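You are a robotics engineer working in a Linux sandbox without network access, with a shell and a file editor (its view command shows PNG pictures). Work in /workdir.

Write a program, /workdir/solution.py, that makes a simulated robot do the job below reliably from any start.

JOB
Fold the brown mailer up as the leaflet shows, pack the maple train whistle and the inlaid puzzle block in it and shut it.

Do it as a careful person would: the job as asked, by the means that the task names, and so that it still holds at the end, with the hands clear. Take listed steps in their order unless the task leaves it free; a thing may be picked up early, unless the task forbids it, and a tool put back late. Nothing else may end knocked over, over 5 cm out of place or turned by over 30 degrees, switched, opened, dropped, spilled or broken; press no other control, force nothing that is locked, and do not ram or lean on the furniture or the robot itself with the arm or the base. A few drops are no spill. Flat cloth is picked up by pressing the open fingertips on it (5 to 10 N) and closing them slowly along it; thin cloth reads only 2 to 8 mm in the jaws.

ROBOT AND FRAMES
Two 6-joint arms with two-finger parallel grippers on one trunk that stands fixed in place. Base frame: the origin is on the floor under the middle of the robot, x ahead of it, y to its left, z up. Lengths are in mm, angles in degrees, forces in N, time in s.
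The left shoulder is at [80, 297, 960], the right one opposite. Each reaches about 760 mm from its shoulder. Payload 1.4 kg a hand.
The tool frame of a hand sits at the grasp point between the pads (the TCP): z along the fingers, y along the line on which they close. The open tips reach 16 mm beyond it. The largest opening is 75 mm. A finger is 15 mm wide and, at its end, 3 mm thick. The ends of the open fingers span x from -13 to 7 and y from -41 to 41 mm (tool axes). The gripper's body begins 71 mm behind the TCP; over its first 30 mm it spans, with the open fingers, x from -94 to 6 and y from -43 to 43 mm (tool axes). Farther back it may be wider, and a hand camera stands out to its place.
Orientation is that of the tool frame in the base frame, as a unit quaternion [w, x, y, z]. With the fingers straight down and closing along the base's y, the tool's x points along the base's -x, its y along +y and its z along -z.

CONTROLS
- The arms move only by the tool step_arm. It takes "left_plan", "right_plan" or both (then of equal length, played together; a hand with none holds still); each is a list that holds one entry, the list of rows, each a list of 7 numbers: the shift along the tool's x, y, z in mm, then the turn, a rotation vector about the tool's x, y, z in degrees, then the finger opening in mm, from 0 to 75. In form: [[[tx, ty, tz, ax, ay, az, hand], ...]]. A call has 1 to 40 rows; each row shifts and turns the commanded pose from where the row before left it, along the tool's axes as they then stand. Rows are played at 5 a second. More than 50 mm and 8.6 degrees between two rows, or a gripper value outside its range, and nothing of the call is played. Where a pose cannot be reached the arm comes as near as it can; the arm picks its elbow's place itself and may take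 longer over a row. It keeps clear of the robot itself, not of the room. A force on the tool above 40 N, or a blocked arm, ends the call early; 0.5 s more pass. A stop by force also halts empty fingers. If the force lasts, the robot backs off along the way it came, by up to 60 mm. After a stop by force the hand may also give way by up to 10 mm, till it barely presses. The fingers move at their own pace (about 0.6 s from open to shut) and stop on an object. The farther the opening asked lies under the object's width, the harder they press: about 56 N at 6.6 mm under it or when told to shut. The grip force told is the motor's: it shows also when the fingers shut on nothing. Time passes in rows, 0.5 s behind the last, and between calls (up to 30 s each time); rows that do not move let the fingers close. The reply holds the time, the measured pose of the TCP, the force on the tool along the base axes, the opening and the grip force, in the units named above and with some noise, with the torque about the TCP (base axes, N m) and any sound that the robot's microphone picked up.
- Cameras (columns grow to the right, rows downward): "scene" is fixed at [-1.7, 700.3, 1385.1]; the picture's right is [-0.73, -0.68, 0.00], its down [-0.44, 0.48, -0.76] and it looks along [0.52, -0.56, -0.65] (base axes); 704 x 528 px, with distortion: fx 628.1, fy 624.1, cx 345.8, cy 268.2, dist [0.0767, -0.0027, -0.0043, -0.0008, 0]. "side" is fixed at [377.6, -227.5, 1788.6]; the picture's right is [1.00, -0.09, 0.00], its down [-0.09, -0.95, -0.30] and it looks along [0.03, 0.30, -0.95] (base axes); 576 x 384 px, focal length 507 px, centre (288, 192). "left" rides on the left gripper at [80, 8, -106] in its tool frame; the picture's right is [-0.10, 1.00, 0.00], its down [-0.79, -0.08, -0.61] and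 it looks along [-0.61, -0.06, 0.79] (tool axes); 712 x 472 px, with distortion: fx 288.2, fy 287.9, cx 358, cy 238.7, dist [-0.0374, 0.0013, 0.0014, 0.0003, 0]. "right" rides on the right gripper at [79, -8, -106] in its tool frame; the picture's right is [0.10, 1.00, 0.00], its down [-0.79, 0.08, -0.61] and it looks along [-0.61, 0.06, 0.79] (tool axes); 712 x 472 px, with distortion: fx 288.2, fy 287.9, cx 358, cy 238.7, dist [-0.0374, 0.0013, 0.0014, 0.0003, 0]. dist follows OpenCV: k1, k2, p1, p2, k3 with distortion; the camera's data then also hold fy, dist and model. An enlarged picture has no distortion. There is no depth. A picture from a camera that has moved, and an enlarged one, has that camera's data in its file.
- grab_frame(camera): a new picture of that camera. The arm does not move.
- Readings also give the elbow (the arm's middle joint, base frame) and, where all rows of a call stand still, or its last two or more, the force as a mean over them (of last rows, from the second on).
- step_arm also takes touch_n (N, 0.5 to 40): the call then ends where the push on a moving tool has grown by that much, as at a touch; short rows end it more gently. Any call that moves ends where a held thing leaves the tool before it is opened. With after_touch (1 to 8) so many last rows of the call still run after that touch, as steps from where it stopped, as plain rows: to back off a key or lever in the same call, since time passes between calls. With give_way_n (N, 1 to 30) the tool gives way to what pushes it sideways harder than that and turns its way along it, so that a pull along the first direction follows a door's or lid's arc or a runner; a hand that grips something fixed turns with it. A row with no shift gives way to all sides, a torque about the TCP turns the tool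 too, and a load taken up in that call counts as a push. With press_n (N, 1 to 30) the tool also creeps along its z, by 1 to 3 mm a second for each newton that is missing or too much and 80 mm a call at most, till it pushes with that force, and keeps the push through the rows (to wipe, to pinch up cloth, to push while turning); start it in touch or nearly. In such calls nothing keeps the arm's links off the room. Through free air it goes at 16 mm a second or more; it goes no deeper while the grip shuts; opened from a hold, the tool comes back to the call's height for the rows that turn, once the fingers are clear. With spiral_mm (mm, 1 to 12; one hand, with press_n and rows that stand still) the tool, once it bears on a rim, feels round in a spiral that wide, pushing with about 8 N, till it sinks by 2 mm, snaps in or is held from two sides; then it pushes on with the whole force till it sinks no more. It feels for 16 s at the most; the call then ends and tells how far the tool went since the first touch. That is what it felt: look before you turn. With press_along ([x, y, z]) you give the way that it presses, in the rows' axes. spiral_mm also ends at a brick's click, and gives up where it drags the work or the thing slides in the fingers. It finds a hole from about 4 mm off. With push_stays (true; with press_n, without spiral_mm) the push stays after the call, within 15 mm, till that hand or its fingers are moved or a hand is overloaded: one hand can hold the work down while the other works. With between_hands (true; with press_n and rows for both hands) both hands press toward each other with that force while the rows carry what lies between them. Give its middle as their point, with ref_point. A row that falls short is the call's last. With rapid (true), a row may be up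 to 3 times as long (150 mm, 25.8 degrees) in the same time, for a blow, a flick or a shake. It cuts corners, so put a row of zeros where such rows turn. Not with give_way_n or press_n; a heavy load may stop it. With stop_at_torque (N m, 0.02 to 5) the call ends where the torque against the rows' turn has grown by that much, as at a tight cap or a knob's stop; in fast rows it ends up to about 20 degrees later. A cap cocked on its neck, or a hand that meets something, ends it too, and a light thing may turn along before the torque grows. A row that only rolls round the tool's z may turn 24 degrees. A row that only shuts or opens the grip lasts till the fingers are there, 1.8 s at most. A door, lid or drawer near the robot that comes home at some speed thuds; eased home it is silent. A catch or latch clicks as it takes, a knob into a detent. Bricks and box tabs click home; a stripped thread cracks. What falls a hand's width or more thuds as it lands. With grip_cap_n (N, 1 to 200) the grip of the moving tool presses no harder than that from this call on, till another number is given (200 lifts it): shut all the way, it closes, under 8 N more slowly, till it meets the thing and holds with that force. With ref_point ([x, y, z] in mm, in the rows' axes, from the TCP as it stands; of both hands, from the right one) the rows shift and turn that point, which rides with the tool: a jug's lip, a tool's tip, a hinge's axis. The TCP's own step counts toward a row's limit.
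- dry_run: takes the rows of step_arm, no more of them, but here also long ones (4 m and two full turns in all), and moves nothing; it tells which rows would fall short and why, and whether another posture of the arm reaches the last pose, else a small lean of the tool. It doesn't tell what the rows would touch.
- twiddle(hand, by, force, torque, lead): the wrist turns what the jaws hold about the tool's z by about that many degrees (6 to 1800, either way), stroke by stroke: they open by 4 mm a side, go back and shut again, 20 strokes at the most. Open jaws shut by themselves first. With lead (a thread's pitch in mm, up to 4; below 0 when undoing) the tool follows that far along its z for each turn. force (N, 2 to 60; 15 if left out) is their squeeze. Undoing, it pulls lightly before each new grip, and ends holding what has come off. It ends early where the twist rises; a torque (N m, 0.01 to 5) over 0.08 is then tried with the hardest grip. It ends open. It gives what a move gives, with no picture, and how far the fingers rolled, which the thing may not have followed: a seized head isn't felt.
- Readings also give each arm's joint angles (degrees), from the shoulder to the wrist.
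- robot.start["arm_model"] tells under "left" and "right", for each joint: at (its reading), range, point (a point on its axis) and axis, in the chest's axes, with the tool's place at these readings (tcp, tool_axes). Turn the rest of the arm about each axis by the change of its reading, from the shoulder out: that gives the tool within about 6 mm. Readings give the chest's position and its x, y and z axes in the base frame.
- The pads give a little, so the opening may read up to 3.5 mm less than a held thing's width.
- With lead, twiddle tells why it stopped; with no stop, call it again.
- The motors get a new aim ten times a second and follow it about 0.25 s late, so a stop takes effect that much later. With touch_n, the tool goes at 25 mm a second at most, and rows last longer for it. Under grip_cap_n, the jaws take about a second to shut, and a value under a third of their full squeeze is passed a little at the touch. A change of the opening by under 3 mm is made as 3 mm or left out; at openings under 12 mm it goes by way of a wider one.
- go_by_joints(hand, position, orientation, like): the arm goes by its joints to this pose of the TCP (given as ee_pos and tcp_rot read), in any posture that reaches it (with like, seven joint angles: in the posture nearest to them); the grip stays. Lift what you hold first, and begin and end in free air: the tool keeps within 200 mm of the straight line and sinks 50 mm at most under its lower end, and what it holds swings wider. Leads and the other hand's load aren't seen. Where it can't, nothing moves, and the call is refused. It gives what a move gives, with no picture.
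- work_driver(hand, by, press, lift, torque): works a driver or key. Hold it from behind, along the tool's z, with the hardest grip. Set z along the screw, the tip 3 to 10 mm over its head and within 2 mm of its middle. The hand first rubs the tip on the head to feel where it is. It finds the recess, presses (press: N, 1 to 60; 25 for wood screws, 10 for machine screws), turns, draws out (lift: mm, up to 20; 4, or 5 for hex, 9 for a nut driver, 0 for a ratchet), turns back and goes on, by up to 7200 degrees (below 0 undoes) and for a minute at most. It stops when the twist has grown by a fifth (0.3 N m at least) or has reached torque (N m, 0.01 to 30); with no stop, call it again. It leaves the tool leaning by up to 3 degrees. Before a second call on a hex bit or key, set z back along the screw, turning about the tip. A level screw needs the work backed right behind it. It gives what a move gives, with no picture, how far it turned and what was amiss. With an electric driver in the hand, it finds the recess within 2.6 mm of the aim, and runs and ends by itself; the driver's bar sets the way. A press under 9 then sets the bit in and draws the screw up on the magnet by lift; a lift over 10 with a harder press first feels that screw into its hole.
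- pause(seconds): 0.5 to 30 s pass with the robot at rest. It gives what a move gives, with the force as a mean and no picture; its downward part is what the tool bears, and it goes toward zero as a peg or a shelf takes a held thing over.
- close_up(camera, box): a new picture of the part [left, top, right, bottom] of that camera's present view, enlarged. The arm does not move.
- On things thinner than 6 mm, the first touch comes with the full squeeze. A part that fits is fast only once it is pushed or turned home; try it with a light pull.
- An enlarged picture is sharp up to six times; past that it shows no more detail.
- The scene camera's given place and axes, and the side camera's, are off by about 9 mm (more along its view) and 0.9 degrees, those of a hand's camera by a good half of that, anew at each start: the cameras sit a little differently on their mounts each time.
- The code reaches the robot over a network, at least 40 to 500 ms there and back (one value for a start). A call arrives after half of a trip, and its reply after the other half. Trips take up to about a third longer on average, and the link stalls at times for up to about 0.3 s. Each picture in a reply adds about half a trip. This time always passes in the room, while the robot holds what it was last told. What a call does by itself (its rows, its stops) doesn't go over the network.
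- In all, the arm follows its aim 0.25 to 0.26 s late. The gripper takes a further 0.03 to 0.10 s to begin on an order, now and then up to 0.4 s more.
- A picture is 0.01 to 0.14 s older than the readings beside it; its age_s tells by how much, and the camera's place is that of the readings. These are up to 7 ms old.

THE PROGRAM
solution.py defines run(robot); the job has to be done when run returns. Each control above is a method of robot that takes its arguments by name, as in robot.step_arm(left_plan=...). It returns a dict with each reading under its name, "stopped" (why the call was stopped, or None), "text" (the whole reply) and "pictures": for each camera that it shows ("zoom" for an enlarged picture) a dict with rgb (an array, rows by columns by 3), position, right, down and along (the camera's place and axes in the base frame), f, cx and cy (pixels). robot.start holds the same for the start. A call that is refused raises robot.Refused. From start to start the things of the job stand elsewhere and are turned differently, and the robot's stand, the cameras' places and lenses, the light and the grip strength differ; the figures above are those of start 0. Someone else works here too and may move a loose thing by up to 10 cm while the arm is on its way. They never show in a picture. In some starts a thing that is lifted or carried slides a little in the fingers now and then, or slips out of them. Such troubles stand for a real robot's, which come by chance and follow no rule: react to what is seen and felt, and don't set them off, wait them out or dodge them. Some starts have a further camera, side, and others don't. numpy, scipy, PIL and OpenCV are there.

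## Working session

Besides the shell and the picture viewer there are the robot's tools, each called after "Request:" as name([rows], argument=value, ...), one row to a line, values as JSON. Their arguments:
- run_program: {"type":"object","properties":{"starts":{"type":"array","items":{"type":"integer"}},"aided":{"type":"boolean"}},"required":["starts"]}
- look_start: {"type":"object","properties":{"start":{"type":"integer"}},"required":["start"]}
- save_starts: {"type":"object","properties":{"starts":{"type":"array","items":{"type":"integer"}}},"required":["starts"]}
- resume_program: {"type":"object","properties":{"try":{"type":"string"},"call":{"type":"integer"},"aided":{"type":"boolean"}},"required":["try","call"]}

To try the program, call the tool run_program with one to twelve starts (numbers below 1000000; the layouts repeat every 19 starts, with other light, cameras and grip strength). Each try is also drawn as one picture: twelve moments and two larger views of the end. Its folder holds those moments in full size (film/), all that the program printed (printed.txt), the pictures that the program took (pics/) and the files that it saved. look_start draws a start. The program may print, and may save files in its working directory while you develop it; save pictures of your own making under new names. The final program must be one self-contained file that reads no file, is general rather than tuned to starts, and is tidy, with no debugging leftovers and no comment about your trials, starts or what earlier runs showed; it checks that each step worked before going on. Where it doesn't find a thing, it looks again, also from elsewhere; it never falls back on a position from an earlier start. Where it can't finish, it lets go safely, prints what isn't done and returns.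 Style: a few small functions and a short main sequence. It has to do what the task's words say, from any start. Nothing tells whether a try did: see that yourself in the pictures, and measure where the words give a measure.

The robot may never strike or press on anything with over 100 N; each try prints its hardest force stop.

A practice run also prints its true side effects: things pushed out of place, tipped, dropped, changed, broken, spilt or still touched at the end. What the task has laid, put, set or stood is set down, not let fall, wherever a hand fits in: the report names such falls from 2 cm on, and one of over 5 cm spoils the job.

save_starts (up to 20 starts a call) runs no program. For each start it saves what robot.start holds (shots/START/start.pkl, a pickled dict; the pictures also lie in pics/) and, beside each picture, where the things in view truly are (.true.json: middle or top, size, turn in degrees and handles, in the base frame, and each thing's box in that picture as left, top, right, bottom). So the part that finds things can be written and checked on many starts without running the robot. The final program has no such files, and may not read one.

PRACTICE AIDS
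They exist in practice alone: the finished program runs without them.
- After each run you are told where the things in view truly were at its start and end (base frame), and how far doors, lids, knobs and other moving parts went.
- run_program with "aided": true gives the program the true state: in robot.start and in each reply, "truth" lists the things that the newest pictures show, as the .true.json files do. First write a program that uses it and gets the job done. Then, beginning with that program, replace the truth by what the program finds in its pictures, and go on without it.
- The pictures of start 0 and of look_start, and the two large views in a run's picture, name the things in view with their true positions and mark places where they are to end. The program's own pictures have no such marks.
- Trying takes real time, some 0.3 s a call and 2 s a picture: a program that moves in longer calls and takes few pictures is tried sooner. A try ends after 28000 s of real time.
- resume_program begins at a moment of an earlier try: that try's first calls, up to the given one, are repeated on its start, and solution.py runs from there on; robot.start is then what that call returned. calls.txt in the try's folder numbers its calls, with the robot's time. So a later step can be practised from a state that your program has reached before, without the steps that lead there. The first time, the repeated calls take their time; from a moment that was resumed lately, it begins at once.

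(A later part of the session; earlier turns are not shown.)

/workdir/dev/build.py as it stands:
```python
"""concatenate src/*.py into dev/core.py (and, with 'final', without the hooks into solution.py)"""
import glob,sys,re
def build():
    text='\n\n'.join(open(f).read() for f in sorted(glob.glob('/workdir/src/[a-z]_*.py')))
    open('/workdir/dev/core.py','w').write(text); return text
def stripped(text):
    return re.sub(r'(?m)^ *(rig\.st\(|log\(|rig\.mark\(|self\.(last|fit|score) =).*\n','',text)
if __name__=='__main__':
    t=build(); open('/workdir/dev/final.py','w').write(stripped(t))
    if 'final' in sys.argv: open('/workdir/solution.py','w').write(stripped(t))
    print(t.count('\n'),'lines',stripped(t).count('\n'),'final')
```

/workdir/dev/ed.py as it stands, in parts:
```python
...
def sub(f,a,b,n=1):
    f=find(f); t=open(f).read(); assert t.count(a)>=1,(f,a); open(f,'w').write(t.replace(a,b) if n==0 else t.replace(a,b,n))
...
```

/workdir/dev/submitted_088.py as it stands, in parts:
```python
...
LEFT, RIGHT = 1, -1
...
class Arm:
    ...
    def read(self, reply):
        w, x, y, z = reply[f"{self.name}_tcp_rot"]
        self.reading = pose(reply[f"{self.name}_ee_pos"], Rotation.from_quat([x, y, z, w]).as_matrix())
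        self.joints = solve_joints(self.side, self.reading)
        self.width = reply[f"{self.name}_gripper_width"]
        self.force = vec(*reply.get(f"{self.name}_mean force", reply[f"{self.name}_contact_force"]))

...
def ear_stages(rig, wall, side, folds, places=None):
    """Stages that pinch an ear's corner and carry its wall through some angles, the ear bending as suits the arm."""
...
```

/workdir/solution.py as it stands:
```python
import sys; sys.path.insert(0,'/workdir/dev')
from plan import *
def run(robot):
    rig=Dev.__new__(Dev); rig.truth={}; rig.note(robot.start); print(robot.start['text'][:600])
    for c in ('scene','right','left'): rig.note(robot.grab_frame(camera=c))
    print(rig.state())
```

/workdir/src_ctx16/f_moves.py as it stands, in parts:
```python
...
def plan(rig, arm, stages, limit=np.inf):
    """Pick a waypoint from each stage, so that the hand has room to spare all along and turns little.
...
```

```bash
cd /workdir; cp dev/submitted_088.py solution.py; for r in 088_start7606 089_start7606; do sed -n '36,74p' runs/$r/calls.txt | awk '{printf "%s:%.1f%s ",$1,$2-t,substr($4,1,1); t=$2}'; echo; echo; done; grep -n "fold_by_ear" -A14 src/g_walls.py | sed -n 1,22p
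```

```text
36:111.5g 37:5.3s 38:6.9s 39:0.2g 40:1.3s 41:1.1s 42:2.3s 43:3.4s 44:2.9s 45:2.4s 46:5.8s 47:7.0s 48:0.2g 49:7.2s 50:5.8s 51:0.2g 52:6.0s 53:0.2g 54:8.2s 55:0.2g 56:1.4s 57:1.1s 58:1.1s 59:2.1s 60:2.1s 61:6.0s 62:1.5s 63:1.7s 64:5.0s 65:5.4s 66:0.2g 67:5.5s 68:7.3s 69:0.2g 70:7.3s 71:0.2g 72:6.4s 73:0.2g 74:1.3s 

36:111.4g 37:5.3s 38:6.8s 39:0.2g 40:1.3s 41:1.1s 42:2.4s 43:3.3s 44:2.9s 45:2.3s 46:5.6s 47:7.1s 48:0.2g 49:7.2s 50:5.8s 51:0.2g 52:5.9s 53:0.2g 54:8.2s 55:0.2g 56:1.4s 57:2.2s 58:2.1s 59:5.9s 60:1.7s 61:1.7s 62:5.0s 63:5.5s 64:0.2g 65:5.5s 66:7.3s 67:0.1g 68:7.4s 69:0.2g 70:7.0s 71:0.2g 72:1.3s 73:1.1s 74:1.1s 

118:def fold_by_ear(rig, wall):
119-    """Fold a wall by its left ear as far as the arm gets, and hold it there for the crease to set."""
120-    now, choices = rig.belief[wall], []
121-    for head_start in (0, 15, 30) if now > 12 else (0,):
122-        folds = np.r_[now + head_start:146:14, 153]
123-        found = plan(rig, rig.left, ear_stages(rig, wall, LEFT, folds), limit=25 if now < 12 and wall == "back" else 32)
124-        choices.append((found, folds[:max(len(found.ways) - 2, 0)]))
125-    found, folds = min(choices, key=lambda choice: choice[0].cost - choice[1].max(initial=0))
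126-    if len(folds) < 2:
127-        raise Astray
128-    arm, ways, rest = found.arm, pinch(rig, found), springs_back_to(folds[-1])
129-    rig.move({arm: [replace(way, push=(0, 0, -3)) for way in ways[1:]]}, pace=12)
130-    rig.st(f"fold {folds[-1]:.0f}", arm)
131-    rig.call("pause", seconds=25)
132-    easing = [replace(way, push=(0, 0, -1.5)) for way, fold in zip(ways, folds) if fold > rest + 22]
--
154:        fold_by_ear(rig, wall)
155-
156-
157-def raise_walls(rig):
158-    insist(rig, "the back wall does not stand", lambda: rig.belief["back"] > 82, raise_wall, "back", tries=24)
159-    rig.mark("back")
```

```bash
cd /workdir; ls; cmp solution.py dev/submitted_088.py && echo same; sed -n 95,175p src/g_walls.py
```

```text
dev
my
pics
runs
shots
solution.py
src
src_ctx10
src_ctx11
src_ctx12
src_ctx13
src_ctx14
src_ctx15
src_ctx16
src_ctx6
src_ctx7
src_ctx8
src_ctx9
start0
same
    else:
        for wall in OUTWARD:
            with rig.belief.supposing({} if is_lifted(rig, wall) else {ear_of(wall, LEFT): 24}):
                stages = ear_stages(rig, wall, LEFT, [rig.belief[wall]] * len(places), places)
                choices.append((plan(rig, rig.left, stages, limit=30), wall))
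    found, wall = min(choices, key=lambda each: each[0].cost - 10 * len(each[0].ways) + 18 * (each[1] == "front"))
    if len(found.ways) < 4:
        raise Astray
    if wall and not is_lifted(rig, wall):
        return lift_ear(rig, wall)
    pinch(rig, found)
    rig.move({found.arm: list(map(Way.within, found.ways[2:], places))}, pace=12, rest=3)
    rig.belief.reset("place", stops[len(found.ways) - 3], (8, 8, 4))
    rig.st("dragged", found.arm)
    let_go(rig, found.arm, back=45 if wall else 85)
    rig.belief.expect({ear_of(wall, LEFT): 25} if wall else {})


def move_to(rig, x, y, heading):
    target = clear_place(rig, x, y, heading)
    insist(rig, "the mailer does not move to where it can be worked on", lambda: is_at(rig, target), drag, target)


def fold_by_ear(rig, wall):
    """Fold a wall by its left ear as far as the arm gets, and hold it there for the crease to set."""
    now, choices = rig.belief[wall], []
    for head_start in (0, 15, 30) if now > 12 else (0,):
        folds = np.r_[now + head_start:146:14, 153]
        found = plan(rig, rig.left, ear_stages(rig, wall, LEFT, folds), limit=25 if now < 12 and wall == "back" else 32)
        choices.append((found, folds[:max(len(found.ways) - 2, 0)]))
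    found, folds = min(choices, key=lambda choice: choice[0].cost - choice[1].max(initial=0))
    if len(folds) < 2:
        raise Astray
    arm, ways, rest = found.arm, pinch(rig, found), springs_back_to(folds[-1])
    rig.move({arm: [replace(way, push=(0, 0, -3)) for way in ways[1:]]}, pace=12)
    rig.st(f"fold {folds[-1]:.0f}", arm)
    rig.call("pause", seconds=25)
    easing = [replace(way, push=(0, 0, -1.5)) for way, fold in zip(ways, folds) if fold > rest + 22]
    rig.move({arm: easing[::-1] or ways[-1:]}, pace=12)
    let_go(rig, arm, ways[abs(folds - rest - 8).argmin()], back=45)
    rig.belief.expect({wall: rest + 5, **{ear_of(wall, side): 10 for side in HAND}})


def folding_place(rig, wall):
    """Where the left hand can follow a wall's ear all the way round; the leaflet may leave little room for the lid."""
    if wall == "front":
        return clear_place(rig, 422, 175, -19)
    x = clear_place(rig, np.clip(rig.far_end - 295, 320, 365), 230, 14)[0]
    return clear_place(rig, x, np.clip(rig.belief["place"][1], 200, 260), np.interp(x, (305, 340, 390), (5, 18, 27)))


def raise_wall(rig, wall):
    """The next step toward having a wall stand: get the mailer in place, lift the wall's left ear, or fold."""
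    place = folding_place(rig, wall)
    if not is_at(rig, place):
        drag(rig, place)
    elif not is_lifted(rig, wall):
        lift_ear(rig, wall)
    else:
        fold_by_ear(rig, wall)


def raise_walls(rig):
    insist(rig, "the back wall does not stand", lambda: rig.belief["back"] > 82, raise_wall, "back", tries=24)
    rig.mark("back")
    insist(rig, "the front wall does not stand", lambda: rig.belief["front"] > 66, raise_wall, "front", tries=20)
```

```bash
cd /workdir; cp -r src src_ctx17; cat dev/ed.py; sed -n 1,94p src/g_walls.py; sed -n 175,260p src/g_walls.py
```

```text
import os; os.chdir('/workdir')
def sub(f,a,b,n=1):
    f=find(f); t=open(f).read(); assert t.count(a)>=1,(f,a); open(f,'w').write(t.replace(a,b) if n==0 else t.replace(a,b,n))
def cut(f,a,b,new=''):
    f=find(f); t=open(f).read(); i=t.index(a); j=t.index(b,i) if b else len(t); open(f,'w').write(t[:i]+new+t[j:])
def find(f):
    import glob
    return f if '/' in f else glob.glob(f'src/{f}_*.py')[0]
# ---------------------------------------------------------------- lifting flat panels, moving the blank, raising walls

OUTWARD = {"front": -1, "back": 1}
EAR_LENGTH = 55.3


def ear_of(wall, side):
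    return f"{HAND[side]} {wall} ear"


def pry_plan(rig, arm, name, along, width):
    """With one fingertip in a flat panel's crease and one at its edge, the hand leans over and takes the edge along."""
    panel = PANELS[name]
    crease = panel_pose(panel.parent, rig.belief.angles) @ pose(panel.hinge * (1, 1, 0) + along * X,
                                                                axes_from(Z, np.cross(panel.axis, Z)))
    flat = [other for other in PANELS if panel_pose(other, rig.belief.angles)[2, 2] > 0.94]
    heading, pitch = grid((90, -90), range(45, 130, 5))

    def stage(lean, height, opening, push=0):
        rotation = turn(Y, lean) @ aim(heading, pitch)
        ways = touch((10, 0, height), rotation, opening, np.sign(rotation[:, 0, 1]), (0, 0, -push)).within(crease)
        return Stage(ways, {}, ("table", name, *flat), ((pitch - 90) / 40) ** 2, np.arange(len(pitch)))

    span = width + 10
    return plan(rig, arm, [stage(-3.5, 15, 75), stage(-3.5, 3, 75, 17), stage(-3.5, 3, span, 17),
                           stage(-1.5, 3, span, 18), stage(12, 3, width, 18), stage(52, 3, width - 3, 12),
                           stage(52, 15, 75), stage(20, 60, 75)])


def pry(rig, found):
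    arm, (_, down, closed, levelled, begun, leaning, loose, clear) = found.arm, approach(rig, found)
    rig.move({arm: [replace(down, push=share * down.push) for share in np.linspace(0, 1, 5)]}, pace=6, rest=2)
    shutting = [closed] * 2 + [closed.toward(levelled, share) for share in np.linspace(0, 1, 10)]
    rig.move({arm: [replace(way, opening=0) for way in shutting]}, grip_cap_n=6)
    rig.st("caught", arm)
    leans = [levelled.toward(begun, 0.4), levelled.toward(begun, 0.7), begun, leaning]
    rig.move({arm: [replace(way, opening=0) for way in leans]}, pace=12)
    rig.st("leant", arm)
    rig.move({arm: [replace(leaning, opening=75, push=(0, 0, -3)), loose, clear]}, grip_cap_n=200)


def ear_stages(rig, wall, side, folds, places=None):
    """Stages that pinch an ear's corner and carry its wall through some angles, the ear bending as suits the arm."""
    ear, angles = ear_of(wall, side), rig.belief.angles
    slant, flip, bend = grid(range(30, 111, 10), (1, -1), range(-40, 81, 5))
    x, y = (np.interp(slant, (0, 45, 90), each) for each in ((107, 99, 86), (115, 130, 142)))
    grasps = grasps_at(OUTWARD[wall] * x, side * y, -between(OUTWARD[wall] * X, side * Y, slant), flip)
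    families = slant * flip
    now, first = panel_pose(ear, angles) @ grasps, panel_pose(ear, {wall: folds[0], ear: bend}) @ grasps
    around = pose(apply(now, -7 * Z) - apply(first, -7 * Z)) @ first
    lower_tip = apply(around, FINGERTIP)[:, 2] - 17 * abs(around[:, 2, 1])
    around = pose(np.clip(7 - lower_tip, 0, 9)[:, None] * around[:, :3, 1] * np.sign(around[:, 2:3, 1])) @ around
    askew = 0.004 * ((bend - angles[ear]) ** 2 + (folds[0] - angles[wall]) ** 2)
    stages = [Stage(Way(pose(-35 * now[:, :3, 2]) @ around, 32), {}, (ear,), askew, families),
              Stage(Way(around, 32), {}, (ear,), askew, families)]
    for fold, place in zip(folds, places or [None] * len(folds)):
        least, most = np.interp(fold, (0, 90, 145), (-10, -25, -40)), np.interp(fold, (90, 120, 145), (80, 10, -10))
        stages.append(Stage(Way(panel_pose(ear, {wall: fold, ear: bend}) @ grasps, 0), {wall: fold}, (ear,),
                            1e3 * ((bend < least) | (bend > most)), families, place))
    return stages


def clear_place(rig, x, y, heading):
    """The place nearest to a wanted one where the mailer is on the table and off the leaflet and the tray."""
    points = mailer_points(on_table((0, 0, heading)), rig.belief.angles)
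    x = max(x, rig.near_end - 20 - points[SAMPLE_PANEL == 0, 0].min())
    x = min(x, (rig.far_end + 0.3 * (points[:, 2] - TABLE) - points[:, 0]).min())
    while rig.tray.distance(points + (x, y, 0)).min() < 22:
        y += 5
    return vec(x, y, heading)


def is_at(rig, place):
    return (abs(rig.belief["place"] - place) < (14, 18, 6)).all()


def is_lifted(rig, wall):
    return rig.belief[wall] + rig.belief[ear_of(wall, LEFT)] > 18


def lift_ear(rig, wall):
    ear = ear_of(wall, LEFT)
    pry(rig, min((pry_plan(rig, arm, ear, OUTWARD[wall] * 83, EAR_LENGTH) for arm in rig.arms.values()),
                 key=lambda each: each.cost))
    rig.belief.expect({ear: 24})


def drag(rig, target):
    """Slide the mailer toward a place: by its lid if that stands, else by a left ear, which has to be lifted first."""
    start = rig.belief["place"]
    stops = [start] + [clear_place(rig, *stop) for stop in np.linspace(start, target, 7)[1:]]
    places, choices = list(map(on_table, stops)), []
    if rig.belief["back"] > 60:
        choices = [(clamp_plan(rig, arm, places[1:], limit=20), None) for arm in rig.arms.values()]
```

```bash
cd /workdir; ls runs | tail -30; cat dev/ends.py; wc -l solution.py src/*.py
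```

```text
082_start5717
082_start5718
083_start5710
084_start5707
084_start5710
084_start5715
084_start5717
084_start5718
084_start5726
085_start5707
086_start5726
087_start5707
088_start7602
088_start7604
088_start7606
088_start7607
088_start7609
088_start7610
088_start7612
088_start7613
088_start7614
088_start7615
088_start7617
088_start7618
089_start7606
089_start7613
090_start7613
091_start7606
092_start7606
093_start7606
"""ends.py RUN : the last left/right hand pictures of each start of a run"""
import sys,glob,cv2,numpy as np,os
ims=[]
for d in sorted(glob.glob(f'/workdir/runs/{sys.argv[1]}_*')):
    im=cv2.imread(sorted(glob.glob(d+f'/pics/*_{sys.argv[2] if len(sys.argv)>2 else "left"}.png'))[-1])
    im=cv2.resize(im[40:400,116:596],(360,270),interpolation=cv2.INTER_AREA)
    cv2.putText(im,d.split('start')[-1],(4,18),0,0.6,(0,0,255),2); ims.append(im)
while len(ims)%4: ims.append(np.zeros_like(ims[0]))
cv2.imwrite('/workdir/my/ends.png',np.vstack([np.hstack(ims[i:i+4]) for i in range(0,len(ims),4)]))
  2027 solution.py
   111 src/a_geometry.py
    72 src/b_arm.py
   131 src/c_mailer.py
   389 src/d_vision.py
   225 src/e_rig.py
   384 src/f_moves.py
   160 src/g_walls.py
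   264 src/h_sides.py
    99 src/i_pack.py
   184 src/j_lid.py
    27 src/m_main.py
  4073 total
```

```bash
cd /workdir; for d in runs/0[6-9]*; do f=$d/log.txt; [ -f $f ] && { echo -n "$(basename $d): "; grep -o "fold [0-9]*" $f | tr '\n' ' '; echo; }; done | grep fold | tail -50
```

```text
064_start39: fold 84 fold 153 fold 140 
064_start40: fold 69 fold 153 fold 139 
064_start41: fold 70 fold 153 fold 139 
064_start44: fold 84 fold 153 fold 140 
064_start45: fold 70 fold 153 fold 140 
064_start46: fold 70 fold 153 fold 140 
064_start48: fold 70 fold 153 fold 139 
064_start51: fold 84 fold 153 fold 140 
068_start1900: fold 70 fold 153 fold 140 
068_start1904: fold 70 fold 153 fold 139 
068_start1905: fold 84 fold 153 fold 140 
068_start1909: fold 84 fold 153 fold 140 
068_start1911: fold 84 fold 153 fold 140 
068_start1912: fold 84 fold 153 fold 140 
068_start1914: fold 70 fold 153 fold 139 
068_start1915: fold 70 fold 153 fold 140 
070_start1901: fold 70 fold 153 fold 140 
070_start1902: fold 70 fold 153 fold 140 
070_start1903: fold 70 fold 153 fold 140 
070_start1906: fold 84 fold 153 fold 140 
070_start1907: fold 70 fold 153 fold 140 
070_start1908: fold 70 fold 153 fold 139 
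070_start1910: fold 70 fold 153 fold 139 
070_start1913: fold 84 fold 153 fold 140 
070_start1916: fold 70 fold 153 fold 140 
070_start1917: fold 70 fold 153 fold 126 
070_start1918: fold 84 fold 153 fold 140 
071_start1919: fold 70 fold 153 fold 139 
071_start1924: fold 84 fold 153 fold 140 
071_start1931: fold 84 fold 153 fold 153 
080_start3801: fold 83 fold 153 fold 139 
080_start3802: fold 70 fold 153 fold 140 
080_start3803: fold 70 fold 153 fold 140 
080_start3804: fold 70 fold 153 fold 139 
080_start3806: fold 70 fold 153 fold 140 
080_start3807: fold 70 fold 153 fold 139 
080_start3809: fold 70 fold 153 fold 140 
080_start3811: fold 70 fold 153 fold 140 
080_start3812: fold 83 fold 153 fold 140 
080_start3813: fold 70 fold 153 fold 140 
080_start3814: fold 70 fold 153 fold 139 
080_start3815: fold 70 fold 153 fold 140 
084_start5707: fold 70 fold 153 fold 139 
084_start5710: fold 70 fold 153 fold 140 
084_start5715: fold 70 fold 153 fold 140 
084_start5717: fold 69 fold 153 fold 140 
084_start5718: fold 70 fold 153 fold 139 
084_start5726: fold 70 fold 153 fold 139 
089_start7606: fold 70 fold 153 fold 140 
089_start7613: fold 84 fold 84 fold 153 fold 140 
```

```bash
cd /workdir/dev; python3 - <<'EOF'
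from ed import *
sub('g','''    """Fold a wall by its left ear as far as the arm gets, and hold it there for the crease to set."""
    now, choices = rig.belief[wall], []
    for head_start in (0, 15, 30) if now > 12 else (0,):
        folds = np.r_[now + head_start:146:14, 153]
        found = plan(rig, rig.left, ear_stages(rig, wall, LEFT, folds), limit=25 if now < 12 and wall == "back" else 32)
''','''    """Fold a wall by its left ear as far as the arm gets, and hold it there for the crease to set.

    The flat back wall goes only part of the way at first: the weight of the lid on it could tip the blank over.
    """
    now, choices = rig.belief[wall], []
    count, limit = (6, 25) if now < 12 and wall == "back" else (None, 32)
    for head_start in (0, 15, 30) if now > 12 else (0,):
        folds = np.r_[now + head_start:146:14, 153][:count]
        found = plan(rig, rig.left, ear_stages(rig, wall, LEFT, folds), limit=limit)
''')
EOF
python3 build.py final; python3 lint.py; cd ..; diff solution.py dev/submitted_088.py; python3 -c "import ast;ast.parse(open('solution.py').read())"; grep -n "^def plan" -A60 src/f_moves.py | head -90
```

```text
2070 lines 2031 final
unused local seek score
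unused local seek score
undefined set()
1430,1433c1430
<     """Fold a wall by its left ear as far as the arm gets, and hold it there for the crease to set.
< 
<     The flat back wall goes only part of the way at first: the weight of the lid on it could tip the blank over.
<     """
---
>     """Fold a wall by its left ear as far as the arm gets, and hold it there for the crease to set."""
1435d1431
<     count, limit = (6, 25) if now < 12 and wall == "back" else (None, 32)
1437,1438c1433,1434
<         folds = np.r_[now + head_start:146:14, 153][:count]
<         found = plan(rig, rig.left, ear_stages(rig, wall, LEFT, folds), limit=limit)
---
>         folds = np.r_[now + head_start:146:14, 153]
>         found = plan(rig, rig.left, ear_stages(rig, wall, LEFT, folds), limit=25 if now < 12 and wall == "back" else 32)
101:def plan(rig, arm, stages, limit=np.inf):
102-    """Pick a waypoint from each stage, so that the hand has room to spare all along and turns little.
103-
104-    The plan ends early at a stage that would take its cost over the limit."""
105-    origins, totals, before = [], 0, None
106-    for stage in stages:
107-        place = rig.belief.place if stage.place is None else stage.place
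108-        spare = Room(rig, arm, place, stage.angles, stage.touching).spare(stage.options.within(place))
109-        rotations = stage.options.tool[:, :3, :3].reshape(-1, 9)
110-        arrivals = np.zeros((len(spare), 1))
111-        if before:
112-            arrivals = totals + 6 * (3 - rotations @ before[0].T) + 1e6 * np.not_equal.outer(stage.families, before[1])
113-        sums = arrivals.min(1) + np.exp(np.minimum(-spare / 3, 10)) + stage.costs
114-        if sums.min() > limit and before:
115-            break
116-        totals, before = sums, (rotations, stage.families)
117-        origins.append(arrivals.argmin(1))
118-    picks = [totals.argmin()]
119-    for origin in origins[:0:-1]:
120-        picks.insert(0, origin[picks[0]])
121-    ways = [replace(stage.options, tool=stage.options.tool[pick]) for stage, pick in zip(stages, picks)]
122-    return Plan(arm, ways, totals.min())
123-
124-
125-def route(rig, arm, way, wanted=22):
126-    """Joint angles that lead to a waypoint by the shortest of some detours that keeps clear of everything."""
127-    room, opening = Room(rig, arm), max(arm.opening, way.opening)
128-
129-    def stations(joints):
130-        tool = arm.tool_at(joints)
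131-        away = unit((tool[:3, 3] - apply(rig.belief.place, (60, 0, 0))) * (1, 1, 0))
132-        home = unit((shoulder(arm.side) - tool[:3, 3]) * (1, 1, 0))
133-        shifts = [up * Z + aside for up in (50, 110, 190, 280)
134-                  for aside in (0, 70 * away, -60 * tool[:3, 2], -70 * X, 140 * home)]
135-        return [joints, *arm.nearest_to(pose(shifts + [20 * Z + 70 * home]) @ tool, 4)]
136-
137-    nodes = stations(arm.goal) + stations(arm.nearest_to(way.tool))
138-    first, last = 0, len(nodes) // 2
139-    ends = [(apply(arm.tool_at(nodes[end]), FINGERTIP), room.gap(nodes[end], opening)) for end in (first, last)]
140-
141-    @cache
142-    def lack(a, b):
143-        joints = nodes[a] + np.outer(eased(4 + int(abs(nodes[a] - nodes[b]).max() / 2))[:-1], nodes[b] - nodes[a])
144-        tips = apply(arm.tool_at(joints), FINGERTIP)
145-        needed = np.min([gap - 2 + 0.15 * np.linalg.norm(tips - end, axis=1) for end, gap in ends], 0)
146-        return (np.minimum(needed, wanted) - room.gap(joints, opening)).max()
147-
148-    def length(path):
149-        return sum(np.linalg.norm((nodes[a] - nodes[b]) * (3, 3, 2, 1.5, 1, 0.5)) for a, b in zip(path, path[1:]))
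150-
151-    paths = sorted(((first, a, b, last) for a in range(last) for b in range(last, len(nodes))), key=length)
152-    for allowed in (0, 6, 14, 30):
153-        for start, a, b, end in paths:
154-            if lack(start, a) <= allowed and lack(b, end) <= allowed and lack(a, b) <= allowed:
155-                return [nodes[a], nodes[b], nodes[end]]
156-    raise Unfinished(f"the {arm.name} hand finds no free way")
157-
158-
159-def travel(rig, arm, way):
160-    """Take a hand through free air to a waypoint, easing in and out of each leg."""
161-    ways, before, arm.trim = [], arm.goal, DROOP
```

```bash
cd /workdir/dev; python3 - <<'EOF'
from ed import *
sub('g','The flat back wall goes only part of the way at first: the weight of the lid on it could tip the blank over.','The back wall, which carries the lid, goes only part of the way at first, so that the blank stays on its floor.')
EOF
python3 build.py final; python3 lint.py; cd ..; awk 'length>120' solution.py | wc -l; cp solution.py dev/candidate_094.py
```

```text
2070 lines 2031 final
unused local seek score
unused local seek score
undefined set()
0
```

Request:
run_program(starts=[9513,9506,9501,9512,9500,9503,9505,9508,9511,9516,9509,9514])

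```text
start 9513: the program ran to its end; ended at 2408 s after 717 calls; force stops 0; side effects: none; picture: runs/094_start9513/film.png
truly, at the start (base frame, mm): brown mailer middle [299.0, 222.0, 741.0], turned -95.0 degrees; maple train whistle middle [495.0, -179.0, 752.0], turned 46.0 degrees; brown mailer inside top [303.0, 221.0, 743.0], turned -95.0 degrees; inlaid puzzle block middle [436.0, -115.0, 752.0], turned 39.0 degrees; brown mailer back wall middle [387.0, 213.0, 741.0], turned to -0.0 degrees (shut 90.0, open 0.0); brown mailer front wall middle [211.0, 230.0, 741.0], turned to -0.0 degrees (shut 90.0, open 0.0); brown mailer left outer wall middle [311.0, 349.0, 741.0], turned to -0.0 degrees (shut 90.0, open 0.0); brown mailer left back ear middle [397.0, 334.0, 741.0], turned to 0.0 degrees (shut 90.0, open 0.0); brown mailer left front ear middle [223.0, 350.0, 741.0], turned to -0.0 degrees (shut 90.0, open 0.0); brown mailer left wall top middle [314.0, 382.0, 741.0], turned to 0.0 degrees (shut 90.0, open 0.0); brown mailer right outer wall middle [287.0, 94.0, 741.0], turned to -0.0 degrees (shut 90.0, open 0.0); brown mailer right back ear middle [374.0, 93.0, 741.0], turned to 0.0 degrees (shut 90.0, open 0.0); brown mailer left inner wall middle [317.0, 414.0, 741.0], turned to 0.0 degrees (shut 90.0, open 0.0); brown mailer lid middle [473.0, 205.0, 741.0], turned to -0.0 degrees (shut 90.0, open 0.0); brown mailer right front ear middle [200.0, 109.0, 741.0], turned to -0.0 degrees (shut 90.0, open 0.0); brown mailer right wall top middle [283.0, 62.0, 741.0], turned to 0.0 degrees (shut 90.0, open 0.0)
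truly, at the end (base frame, mm): brown mailer middle [372.0, 113.0, 741.0], turned -88.0 degrees; maple train whistle middle [407.0, 113.0, 751.0], turned 93.0 degrees; brown mailer inside top [376.0, 113.0, 743.0], turned -88.0 degrees; inlaid puzzle block middle [356.0, 88.0, 751.0], turned 91.0 degrees; brown mailer left wall top middle [369.0, 208.0, 801.0], turned to 87.8 degrees (shut 90.0, open 0.0); brown mailer left front ear middle [336.0, 207.0, 770.0], turned to 89.5 degrees (shut 90.0, open 0.0); brown mailer left outer wall middle [369.0, 212.0, 771.0], turned to 89.5 degrees (shut 90.0, open 0.0); brown mailer left inner wall middle [369.0, 205.0, 772.0], turned to 91.5 degrees (shut 90.0, open 0.0); brown mailer left lid wing middle [370.0, 195.0, 777.0], turned to 103.2 degrees (shut 90.0, open 0.0); brown mailer left back ear middle [401.0, 209.0, 769.0], turned to 89.5 degrees (shut 90.0, open 0.0); brown mailer front wall middle [313.0, 111.0, 771.0], turned to 89.2 degrees (shut 90.0, open 0.0); brown mailer lid middle [373.0, 113.0, 798.0], turned to 91.1 degrees (shut 90.0, open 0.0); brown mailer tuck flap middle [316.0, 112.0, 770.0], turned to 88.5 degrees (shut 90.0, open 0.0)
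truly, parts that move: brown mailer back wall turns from 90 (shut) to 0 (open) degrees: -0 at the start, -0.2 to 147.4 on the way, 91.2 at the end; brown mailer front wall turns from 90 (shut) to 0 (open) degrees: -0 at the start, -0.9 to 136.5 on the way, 89.2 at the end; brown mailer left outer wall turns from 90 (shut) to 0 (open) degrees: -0 at the start, -0 to 90.6 on the way, 89.5 at the end; brown mailer left back ear turns from 90 (shut) to 0 (open) degrees: 0 at the start, -31.4 to 158.9 on the way, 89.5 at the end; brown mailer left front ear turns from 90 (shut) to 0 (open) degrees: -0 at the start, -33.7 to 161 on the way, 89.5 at the end; brown mailer left wall top turns from 90 (shut) to 0 (open) degrees: 0 at the start, 0 to 89.8 on the way, 87.8 at the end; brown mailer right outer wall turns from 90 (shut) to 0 (open) degrees: -0 at the start, -0 to 90.5 on the way, 89.5 at the end; brown mailer right back ear turns from 90 (shut) to 0 (open) degrees: 0 at the start, -27.7 to 150.4 on the way, 89.5 at the end
The mailer is folded, packed and shut.

start 9506: the program ran to its end; ended at 2338 s after 678 calls; force stops 0; side effects: none; picture: runs/094_start9506/film.png
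truly, at the start (base frame, mm): brown mailer middle [397.0, 57.0, 741.0], turned -103.0 degrees; maple train whistle middle [540.0, -360.0, 752.0], turned -71.0 degrees; brown mailer inside top [401.0, 56.0, 743.0], turned -103.0 degrees; inlaid puzzle block middle [623.0, -336.0, 752.0], turned -78.0 degrees; brown mailer left inner wall middle [441.0, 245.0, 741.0], turned to 0.0 degrees (shut 90.0, open 0.0); brown mailer left wall top middle [434.0, 213.0, 741.0], turned to 0.0 degrees (shut 90.0, open 0.0); brown mailer left front ear middle [340.0, 194.0, 741.0], turned to -0.0 degrees (shut 90.0, open 0.0); brown mailer left outer wall middle [426.0, 181.0, 741.0], turned to -0.0 degrees (shut 90.0, open 0.0); brown mailer left back ear middle [510.0, 155.0, 741.0], turned to 0.0 degrees (shut 90.0, open 0.0); brown mailer front wall middle [311.0, 76.0, 741.0], turned to 0.0 degrees (shut 90.0, open 0.0)
truly, at the end (base frame, mm): brown mailer middle [370.0, 78.0, 741.0], turned -89.0 degrees; maple train whistle middle [401.0, 71.0, 751.0], turned -88.0 degrees; brown mailer inside top [374.0, 78.0, 743.0], turned -89.0 degrees; inlaid puzzle block middle [349.0, 56.0, 751.0], turned -88.0 degrees; brown mailer left wall top middle [369.0, 173.0, 801.0], turned to 86.2 degrees (shut 90.0, open 0.0); brown mailer left front ear middle [335.0, 173.0, 770.0], turned to 89.5 degrees (shut 90.0, open 0.0); brown mailer left outer wall middle [369.0, 177.0, 771.0], turned to 89.5 degrees (shut 90.0, open 0.0); brown mailer left inner wall middle [369.0, 169.0, 772.0], turned to 93.1 degrees (shut 90.0, open 0.0); brown mailer left lid wing middle [369.0, 160.0, 777.0], turned to 103.2 degrees (shut 90.0, open 0.0); brown mailer left back ear middle [401.0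, 173.0, 769.0], turned to 89.5 degrees (shut 90.0, open 0.0); brown mailer front wall middle [310.0, 77.0, 771.0], turned to 89.1 degrees (shut 90.0, open 0.0); brown mailer tuck flap middle [313.0, 77.0, 770.0], turned to 88.6 degrees (shut 90.0, open 0.0); brown mailer lid middle [370.0, 78.0, 798.0], turned to 91.0 degrees (shut 90.0, open 0.0)
truly, parts that move: brown mailer left inner wall turns from 90 (shut) to 0 (open) degrees: 0 at the start, 0 to 109.7 on the way, 93.1 at the end; brown mailer left wall top turns from 90 (shut) to 0 (open) degrees: 0 at the start, 0 to 88 on the way, 86.2 at the end; brown mailer left front ear turns from 90 (shut) to 0 (open) degrees: -0 at the start, -34.8 to 160.4 on the way, 89.5 at the end; brown mailer left outer wall turns from 90 (shut) to 0 (open) degrees: -0 at the start, -0 to 90.6 on the way, 89.5 at the end; brown mailer left back ear turns from 90 (shut) to 0 (open) degrees: 0 at the start, -32.4 to 151 on the way, 89.5 at the end; brown mailer front wall turns from 90 (shut) to 0 (open) degrees: 0 at the start, -0.6 to 138.2 on the way, 89.1 at the end; brown mailer right inner wall turns from 90 (shut) to 0 (open) degrees: 0 at the start, 0 to 108.6 on the way, 87.1 at the end; brown mailer right front ear turns from 90 (shut) to 0 (open) degrees: -0 at the start, -5 to 159.1 on the way, 89.5 at the end
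The mailer is folded, packed and shut.

start 9501: the program ran to its end; ended at 2559 s after 711 calls; force stops 0; side effects: none; picture: runs/094_start9501/film.png
truly, at the start (base frame, mm): brown mailer middle [330.0, 99.0, 741.0], turned -103.0 degrees; maple train whistle middle [310.0, -261.0, 752.0], turned 172.0 degrees; brown mailer inside top [334.0, 98.0, 743.0], turned -103.0 degrees; inlaid puzzle block middle [293.0, -346.0, 752.0], turned 165.0 degrees; brown mailer right inner wall middle [289.0, -89.0, 741.0], turned to 0.0 degrees (shut 90.0, open 0.0); brown mailer right wall top middle [296.0, -58.0, 741.0], turned to 0.0 degrees (shut 90.0, open 0.0); brown mailer left inner wall middle [372.0, 288.0, 741.0], turned to 0.0 degrees (shut 90.0, open 0.0); brown mailer right outer wall middle [303.0, -26.0, 741.0], turned to -0.0 degrees (shut 90.0, open 0.0); order tray middle [302.0, -305.0, 746.0], turned 169.0 degrees; brown mailer right back ear middle [389.0, -38.0, 741.0], turned to 0.0 degrees (shut 90.0, open 0.0); brown mailer left wall top middle [365.0, 256.0, 741.0], turned to 0.0 degrees (shut 90.0, open 0.0); brown mailer right front ear middle [219.0, 0.0, 741.0], turned to -0.0 degrees (shut 90.0, open 0.0); brown mailer left outer wall middle [358.0, 224.0, 741.0], turned to -0.0 degrees (shut 90.0, open 0.0); brown mailer left front ear middle [272.0, 236.0, 741.0], turned to -0.0 degrees (shut 90.0, open 0.0); brown mailer right lid wing middle [479.0, -45.0, 741.0], turned to 0.0 degrees (shut 90.0, open 0.0); brown mailer left back ear middle [442.0, 199.0, 741.0], turned to 0.0 degrees (shut 90.0, open 0.0)
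truly, at the end (base frame, mm): brown mailer middle [357.0, 84.0, 741.0], turned -94.0 degrees; maple train whistle middle [393.0, 74.0, 751.0], turned -92.0 degrees; brown mailer inside top [361.0, 84.0, 743.0], turned -94.0 degrees; inlaid puzzle block middle [340.0, 53.0, 751.0], turned -94.0 degrees; order tray middle [302.0, -303.0, 746.0], turned 169.0 degrees; brown mailer left wall top middle [363.0, 179.0, 801.0], turned to 88.5 degrees (shut 90.0, open 0.0); brown mailer left front ear middle [330.0, 181.0, 770.0], turned to 89.5 degrees (shut 90.0, open 0.0); brown mailer left outer wall middle [363.0, 183.0, 771.0], turned to 89.5 degrees (shut 90.0, open 0.0); brown mailer left inner wall middle [363.0, 175.0, 772.0], turned to 90.8 degrees (shut 90.0, open 0.0); brown mailer left lid wing middle [362.0, 166.0, 777.0], turned to 103.2 degrees (shut 90.0, open 0.0); brown mailer left back ear middle [395.0, 177.0, 769.0], turned to 89.5 degrees (shut 90.0, open 0.0); brown mailer front wall middle [298.0, 88.0, 771.0], turned to 89.2 degrees (shut 90.0, open 0.0); brown mailer tuck flap middle [301.0, 88.0, 770.0], turned to 88.5 degrees (shut 90.0, open 0.0); brown mailer lid middle [358.0, 84.0, 798.0], turned to 91.1 degrees (shut 90.0, open 0.0)
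truly, parts that move: brown mailer right inner wall turns from 90 (shut) to 0 (open) degrees: 0 at the start, 0 to 111.7 on the way, 87.5 at the end; brown mailer right wall top turns from 90 (shut) to 0 (open) degrees: 0 at the start, 0 to 94 on the way, 91.8 at the end; brown mailer left inner wall turns from 90 (shut) to 0 (open) degrees: 0 at the start, 0 to 108.5 on the way, 90.8 at the end; brown mailer right outer wall turns from 90 (shut) to 0 (open) degrees: -0 at the start, -0.1 to 90.5 on the way, 89.5 at the end; brown mailer right back ear turns from 90 (shut) to 0 (open) degrees: 0 at the start, -27.8 to 151.3 on the way, 89.5 at the end; brown mailer left wall top turns from 90 (shut) to 0 (open) degrees: 0 at the start, -0.1 to 90.2 on the way, 88.5 at the end; brown mailer right front ear turns from 90 (shut) to 0 (open) degrees: -0 at the start, -3.4 to 162.9 on the way, 89.5 at the end; brown mailer left outer wall turns from 90 (shut) to 0 (open) degrees: -0 at the start, -0 to 90.4 on the way, 89.5 at the end
The mailer is folded, packed and shut.

start 9512: the program ran to its end; ended at 2285 s after 688 calls; force stops 0; side effects: none; picture: runs/094_start9512/film.png
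truly, at the start (base frame, mm): brown mailer middle [367.0, 205.0, 741.0], turned -111.0 degrees; maple train whistle middle [352.0, -146.0, 752.0], turned -132.0 degrees; brown mailer inside top [371.0, 203.0, 743.0], turned -111.0 degrees; inlaid puzzle block middle [413.0, -207.0, 752.0], turned -139.0 degrees; brown mailer front wall middle [285.0, 236.0, 741.0], turned to 0.0 degrees (shut 90.0, open 0.0); brown mailer left front ear middle [329.0, 349.0, 741.0], turned to -0.0 degrees (shut 90.0, open 0.0); brown mailer left outer wall middle [413.0, 324.0, 741.0], turned to -0.0 degrees (shut 90.0, open 0.0); brown mailer right front ear middle [243.0, 123.0, 741.0], turned to -0.0 degrees (shut 90.0, open 0.0); brown mailer back wall middle [450.0, 173.0, 741.0], turned to -0.0 degrees (shut 90.0, open 0.0); brown mailer right outer wall middle [322.0, 85.0, 741.0], turned to -0.0 degrees (shut 90.0, open 0.0); brown mailer right inner wall middle [298.0, 24.0, 741.0], turned to 0.0 degrees (shut 90.0, open 0.0); brown mailer left wall top middle [425.0, 355.0, 741.0], turned to 0.0 degrees (shut 90.0, open 0.0); brown mailer right wall top middle [310.0, 54.0, 741.0], turned to 0.0 degrees (shut 90.0, open 0.0); brown mailer left back ear middle [492.0, 287.0, 741.0], turned to 0.0 degrees (shut 90.0, open 0.0); brown mailer left inner wall middle [436.0, 385.0, 741.0], turned to 0.0 degrees (shut 90.0, open 0.0); brown mailer right back ear middle [406.0, 60.0, 741.0], turned to 0.0 degrees (shut 90.0, open 0.0)
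truly, at the end (base frame, mm): brown mailer middle [379.0, 83.0, 741.0], turned -87.0 degrees; maple train whistle middle [415.0, 88.0, 751.0], turned -85.0 degrees; brown mailer inside top [383.0, 83.0, 743.0], turned -87.0 degrees; inlaid puzzle block middle [366.0, 58.0, 751.0], turned -86.0 degrees; brown mailer left wall top middle [374.0, 178.0, 801.0], turned to 89.0 degrees (shut 90.0, open 0.0); brown mailer left front ear middle [341.0, 176.0, 770.0], turned to 89.5 degrees (shut 90.0, open 0.0); brown mailer left outer wall middle [374.0, 181.0, 771.0], turned to 89.5 degrees (shut 90.0, open 0.0); brown mailer left inner wall middle [374.0, 174.0, 772.0], turned to 90.3 degrees (shut 90.0, open 0.0); brown mailer left lid wing middle [375.0, 165.0, 777.0], turned to 103.2 degrees (shut 90.0, open 0.0); brown mailer left back ear middle [406.0, 180.0, 769.0], turned to 89.5 degrees (shut 90.0, open 0.0); order tray middle [382.0, -172.0, 746.0], turned -135.0 degrees; brown mailer front wall middle [320.0, 80.0, 771.0], turned to 89.1 degrees (shut 90.0, open 0.0); brown mailer lid middle [380.0, 83.0, 798.0], turned to 91.0 degrees (shut 90.0, open 0.0); brown mailer tuck flap middle [323.0, 80.0, 770.0], turned to 88.5 degrees (shut 90.0, open 0.0)
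truly, parts that move: brown mailer front wall turns from 90 (shut) to 0 (open) degrees: 0 at the start, -0.3 to 137.6 on the way, 89.1 at the end; brown mailer left front ear turns from 90 (shut) to 0 (open) degrees: -0 at the start, -29.8 to 155.5 on the way, 89.5 at the end; brown mailer left outer wall turns from 90 (shut) to 0 (open) degrees: -0 at the start, -0 to 90.5 on the way, 89.5 at the end; brown mailer right front ear turns from 90 (shut) to 0 (open) degrees: -0 at the start, -4.2 to 158.6 on the way, 89.5 at the end; brown mailer back wall turns from 90 (shut) to 0 (open) degrees: -0 at the start, -0.5 to 147.6 on the way, 91.3 at the end; brown mailer right outer wall turns from 90 (shut) to 0 (open) degrees: -0 at the start, -0.6 to 90.4 on the way, 89.5 at the end; brown mailer right inner wall turns from 90 (shut) to 0 (open) degrees: 0 at the start, 0 to 106.2 on the way, 87 at the end; brown mailer left wall top turns from 90 (shut) to 0 (open) degrees: 0 at the start, -0.1 to 90.6 on the way, 89 at the end
The mailer is folded, packed and shut.

start 9500: the program ran to its end; ended at 2302 s after 684 calls; force stops 0; side effects: none; picture: runs/094_start9500/film.png
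truly, at the start (base frame, mm): brown mailer middle [315.0, 253.0, 741.0], turned -114.0 degrees; maple train whistle middle [444.0, -148.0, 752.0], turned -48.0 degrees; brown mailer inside top [318.0, 251.0, 743.0], turned -114.0 degrees; inlaid puzzle block middle [511.0, -93.0, 752.0], turned -55.0 degrees; brown mailer left outer wall middle [368.0, 370.0, 741.0], turned to -0.0 degrees (shut 90.0, open 0.0); brown mailer back wall middle [395.0, 216.0, 741.0], turned to -0.0 degrees (shut 90.0, open 0.0); brown mailer left back ear middle [444.0, 327.0, 741.0], turned to 0.0 degrees (shut 90.0, open 0.0); brown mailer front wall middle [234.0, 290.0, 741.0], turned to 0.0 degrees (shut 90.0, open 0.0); brown mailer left wall top middle [381.0, 400.0, 741.0], turned to 0.0 degrees (shut 90.0, open 0.0); brown mailer left front ear middle [285.0, 399.0, 741.0], turned to -0.0 degrees (shut 90.0, open 0.0); brown mailer left inner wall middle [395.0, 429.0, 741.0], turned to 0.0 degrees (shut 90.0, open 0.0); brown mailer lid middle [474.0, 180.0, 741.0], turned to -0.0 degrees (shut 90.0, open 0.0); brown mailer right outer wall middle [262.0, 136.0, 741.0], turned to -0.0 degrees (shut 90.0, open 0.0); brown mailer left lid wing middle [520.0, 279.0, 741.0], turned to 0.0 degrees (shut 90.0, open 0.0); brown mailer right back ear middle [344.0, 107.0, 741.0], turned to 0.0 degrees (shut 90.0, open 0.0); brown mailer right front ear middle [185.0, 179.0, 741.0], turned to -0.0 degrees (shut 90.0, open 0.0)
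truly, at the end (base frame, mm): brown mailer middle [389.0, 100.0, 741.0], turned -90.0 degrees; maple train whistle middle [422.0, 93.0, 751.0], turned -90.0 degrees; brown mailer inside top [393.0, 100.0, 743.0], turned -90.0 degrees; inlaid puzzle block middle [369.0, 69.0, 751.0], turned -89.0 degrees; brown mailer left wall top middle [389.0, 196.0, 801.0], turned to 88.6 degrees (shut 90.0, open 0.0); brown mailer left front ear middle [356.0, 195.0, 770.0], turned to 89.5 degrees (shut 90.0, open 0.0); brown mailer left outer wall middle [389.0, 199.0, 771.0], turned to 89.5 degrees (shut 90.0, open 0.0); brown mailer left inner wall middle [389.0, 192.0, 772.0], turned to 90.7 degrees (shut 90.0, open 0.0); brown mailer left lid wing middle [389.0, 182.0, 777.0], turned to 103.2 degrees (shut 90.0, open 0.0); brown mailer left back ear middle [421.0, 196.0, 769.0], turned to 89.5 degrees (shut 90.0, open 0.0); brown mailer front wall middle [330.0, 100.0, 771.0], turned to 89.2 degrees (shut 90.0, open 0.0); brown mailer tuck flap middle [333.0, 100.0, 770.0], turned to 88.5 degrees (shut 90.0, open 0.0); brown mailer lid middle [390.0, 100.0, 798.0], turned to 91.0 degrees (shut 90.0, open 0.0)
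truly, parts that move: brown mailer left outer wall turns from 90 (shut) to 0 (open) degrees: -0 at the start, -0 to 90.5 on the way, 89.5 at the end; brown mailer back wall turns from 90 (shut) to 0 (open) degrees: -0 at the start, -0 to 146.6 on the way, 91.3 at the end; brown mailer left back ear turns from 90 (shut) to 0 (open) degrees: 0 at the start, -26.8 to 149.6 on the way, 89.5 at the end; brown mailer front wall turns from 90 (shut) to 0 (open) degrees: 0 at the start, -1.4 to 136.5 on the way, 89.2 at the end; brown mailer left wall top turns from 90 (shut) to 0 (open) degrees: 0 at the start, 0 to 90.5 on the way, 88.6 at the end; brown mailer left front ear turns from 90 (shut) to 0 (open) degrees: -0 at the start, -34.9 to 157.9 on the way, 89.5 at the end; brown mailer left inner wall turns from 90 (shut) to 0 (open) degrees: 0 at the start, 0 to 111 on the way, 90.7 at the end; brown mailer lid turns from 90 (shut) to 0 (open) degrees: -0 at the start, -0.8 to 91.1 on the way, 91 at the end
The mailer is folded, packed and shut.

start 9503: the program ran to its end; ended at 2413 s after 681 calls; force stops 0; side effects: none; picture: runs/094_start9503/film.png
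truly, at the start (base frame, mm): brown mailer middle [468.0, 237.0, 741.0], turned -53.0 degrees; maple train whistle middle [461.0, -94.0, 752.0], turned -146.0 degrees; brown mailer inside top [471.0, 239.0, 743.0], turned -53.0 degrees; inlaid puzzle block middle [506.0, -168.0, 752.0], turned -153.0 degrees; brown mailer left inner wall middle [351.0, 390.0, 741.0], turned to 0.0 degrees (shut 90.0, open 0.0); brown mailer left wall top middle [371.0, 365.0, 741.0], turned to 0.0 degrees (shut 90.0, open 0.0); brown mailer left outer wall middle [391.0, 339.0, 741.0], turned to -0.0 degrees (shut 90.0, open 0.0); brown mailer left front ear middle [325.0, 280.0, 741.0], turned to -0.0 degrees (shut 90.0, open 0.0); brown mailer left back ear middle [464.0, 386.0, 741.0], turned to 0.0 degrees (shut 90.0, open 0.0); order tray middle [485.0, -132.0, 746.0], turned -149.0 degrees; brown mailer left lid wing middle [543.0, 430.0, 741.0], turned to 0.0 degrees (shut 90.0, open 0.0); brown mailer front wall middle [398.0, 183.0, 741.0], turned to 0.0 degrees (shut 90.0, open 0.0)
truly, at the end (base frame, mm): brown mailer middle [398.0, 98.0, 741.0], turned -96.0 degrees; maple train whistle middle [434.0, 91.0, 751.0], turned -95.0 degrees; brown mailer inside top [402.0, 98.0, 743.0], turned -96.0 degrees; inlaid puzzle block middle [378.0, 73.0, 751.0], turned -95.0 degrees; brown mailer left wall top middle [408.0, 193.0, 801.0], turned to 90.0 degrees (shut 90.0, open 0.0); brown mailer left front ear middle [375.0, 196.0, 770.0], turned to 89.5 degrees (shut 90.0, open 0.0); brown mailer left outer wall middle [409.0, 196.0, 771.0], turned to 89.5 degrees (shut 90.0, open 0.0); brown mailer left inner wall middle [408.0, 189.0, 771.0], turned to 89.3 degrees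 (shut 90.0, open 0.0); brown mailer left lid wing middle [407.0, 180.0, 777.0], turned to 103.2 degrees (shut 90.0, open 0.0); brown mailer left back ear middle [440.0, 189.0, 769.0], turned to 89.5 degrees (shut 90.0, open 0.0); brown mailer front wall middle [339.0, 104.0, 771.0], turned to 89.4 degrees (shut 90.0, open 0.0); brown mailer tuck flap middle [342.0, 104.0, 770.0], turned to 88.3 degrees (shut 90.0, open 0.0)
truly, parts that move: brown mailer left inner wall turns from 90 (shut) to 0 (open) degrees: 0 at the start, 0 to 109.4 on the way, 89.3 at the end; brown mailer left wall top turns from 90 (shut) to 0 (open) degrees: 0 at the start, 0 to 91.9 on the way, 90 at the end; brown mailer left outer wall turns from 90 (shut) to 0 (open) degrees: -0 at the start, -0.1 to 90.5 on the way, 89.5 at the end; brown mailer left front ear turns from 90 (shut) to 0 (open) degrees: -0 at the start, -34.3 to 150.9 on the way, 89.5 at the end; brown mailer left back ear turns from 90 (shut) to 0 (open) degrees: 0 at the start, -32.3 to 160.5 on the way, 89.5 at the end; brown mailer left lid wing turns from 90 (shut) to 0 (open) degrees: 0 at the start, 0 to 172 on the way, 103.2 at the end; brown mailer front wall turns from 90 (shut) to 0 (open) degrees: 0 at the start, -0.9 to 137.1 on the way, 89.4 at the end; brown mailer right front ear turns from 90 (shut) to 0 (open) degrees: -0 at the start, -3.5 to 162.8 on the way, 89.5 at the end
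The mailer is folded, packed and shut.

start 9505: the program ran to its end; ended at 2452 s after 697 calls; force stops 1, the hardest at 40 N; side effects: none; picture: runs/094_start9505/film.png
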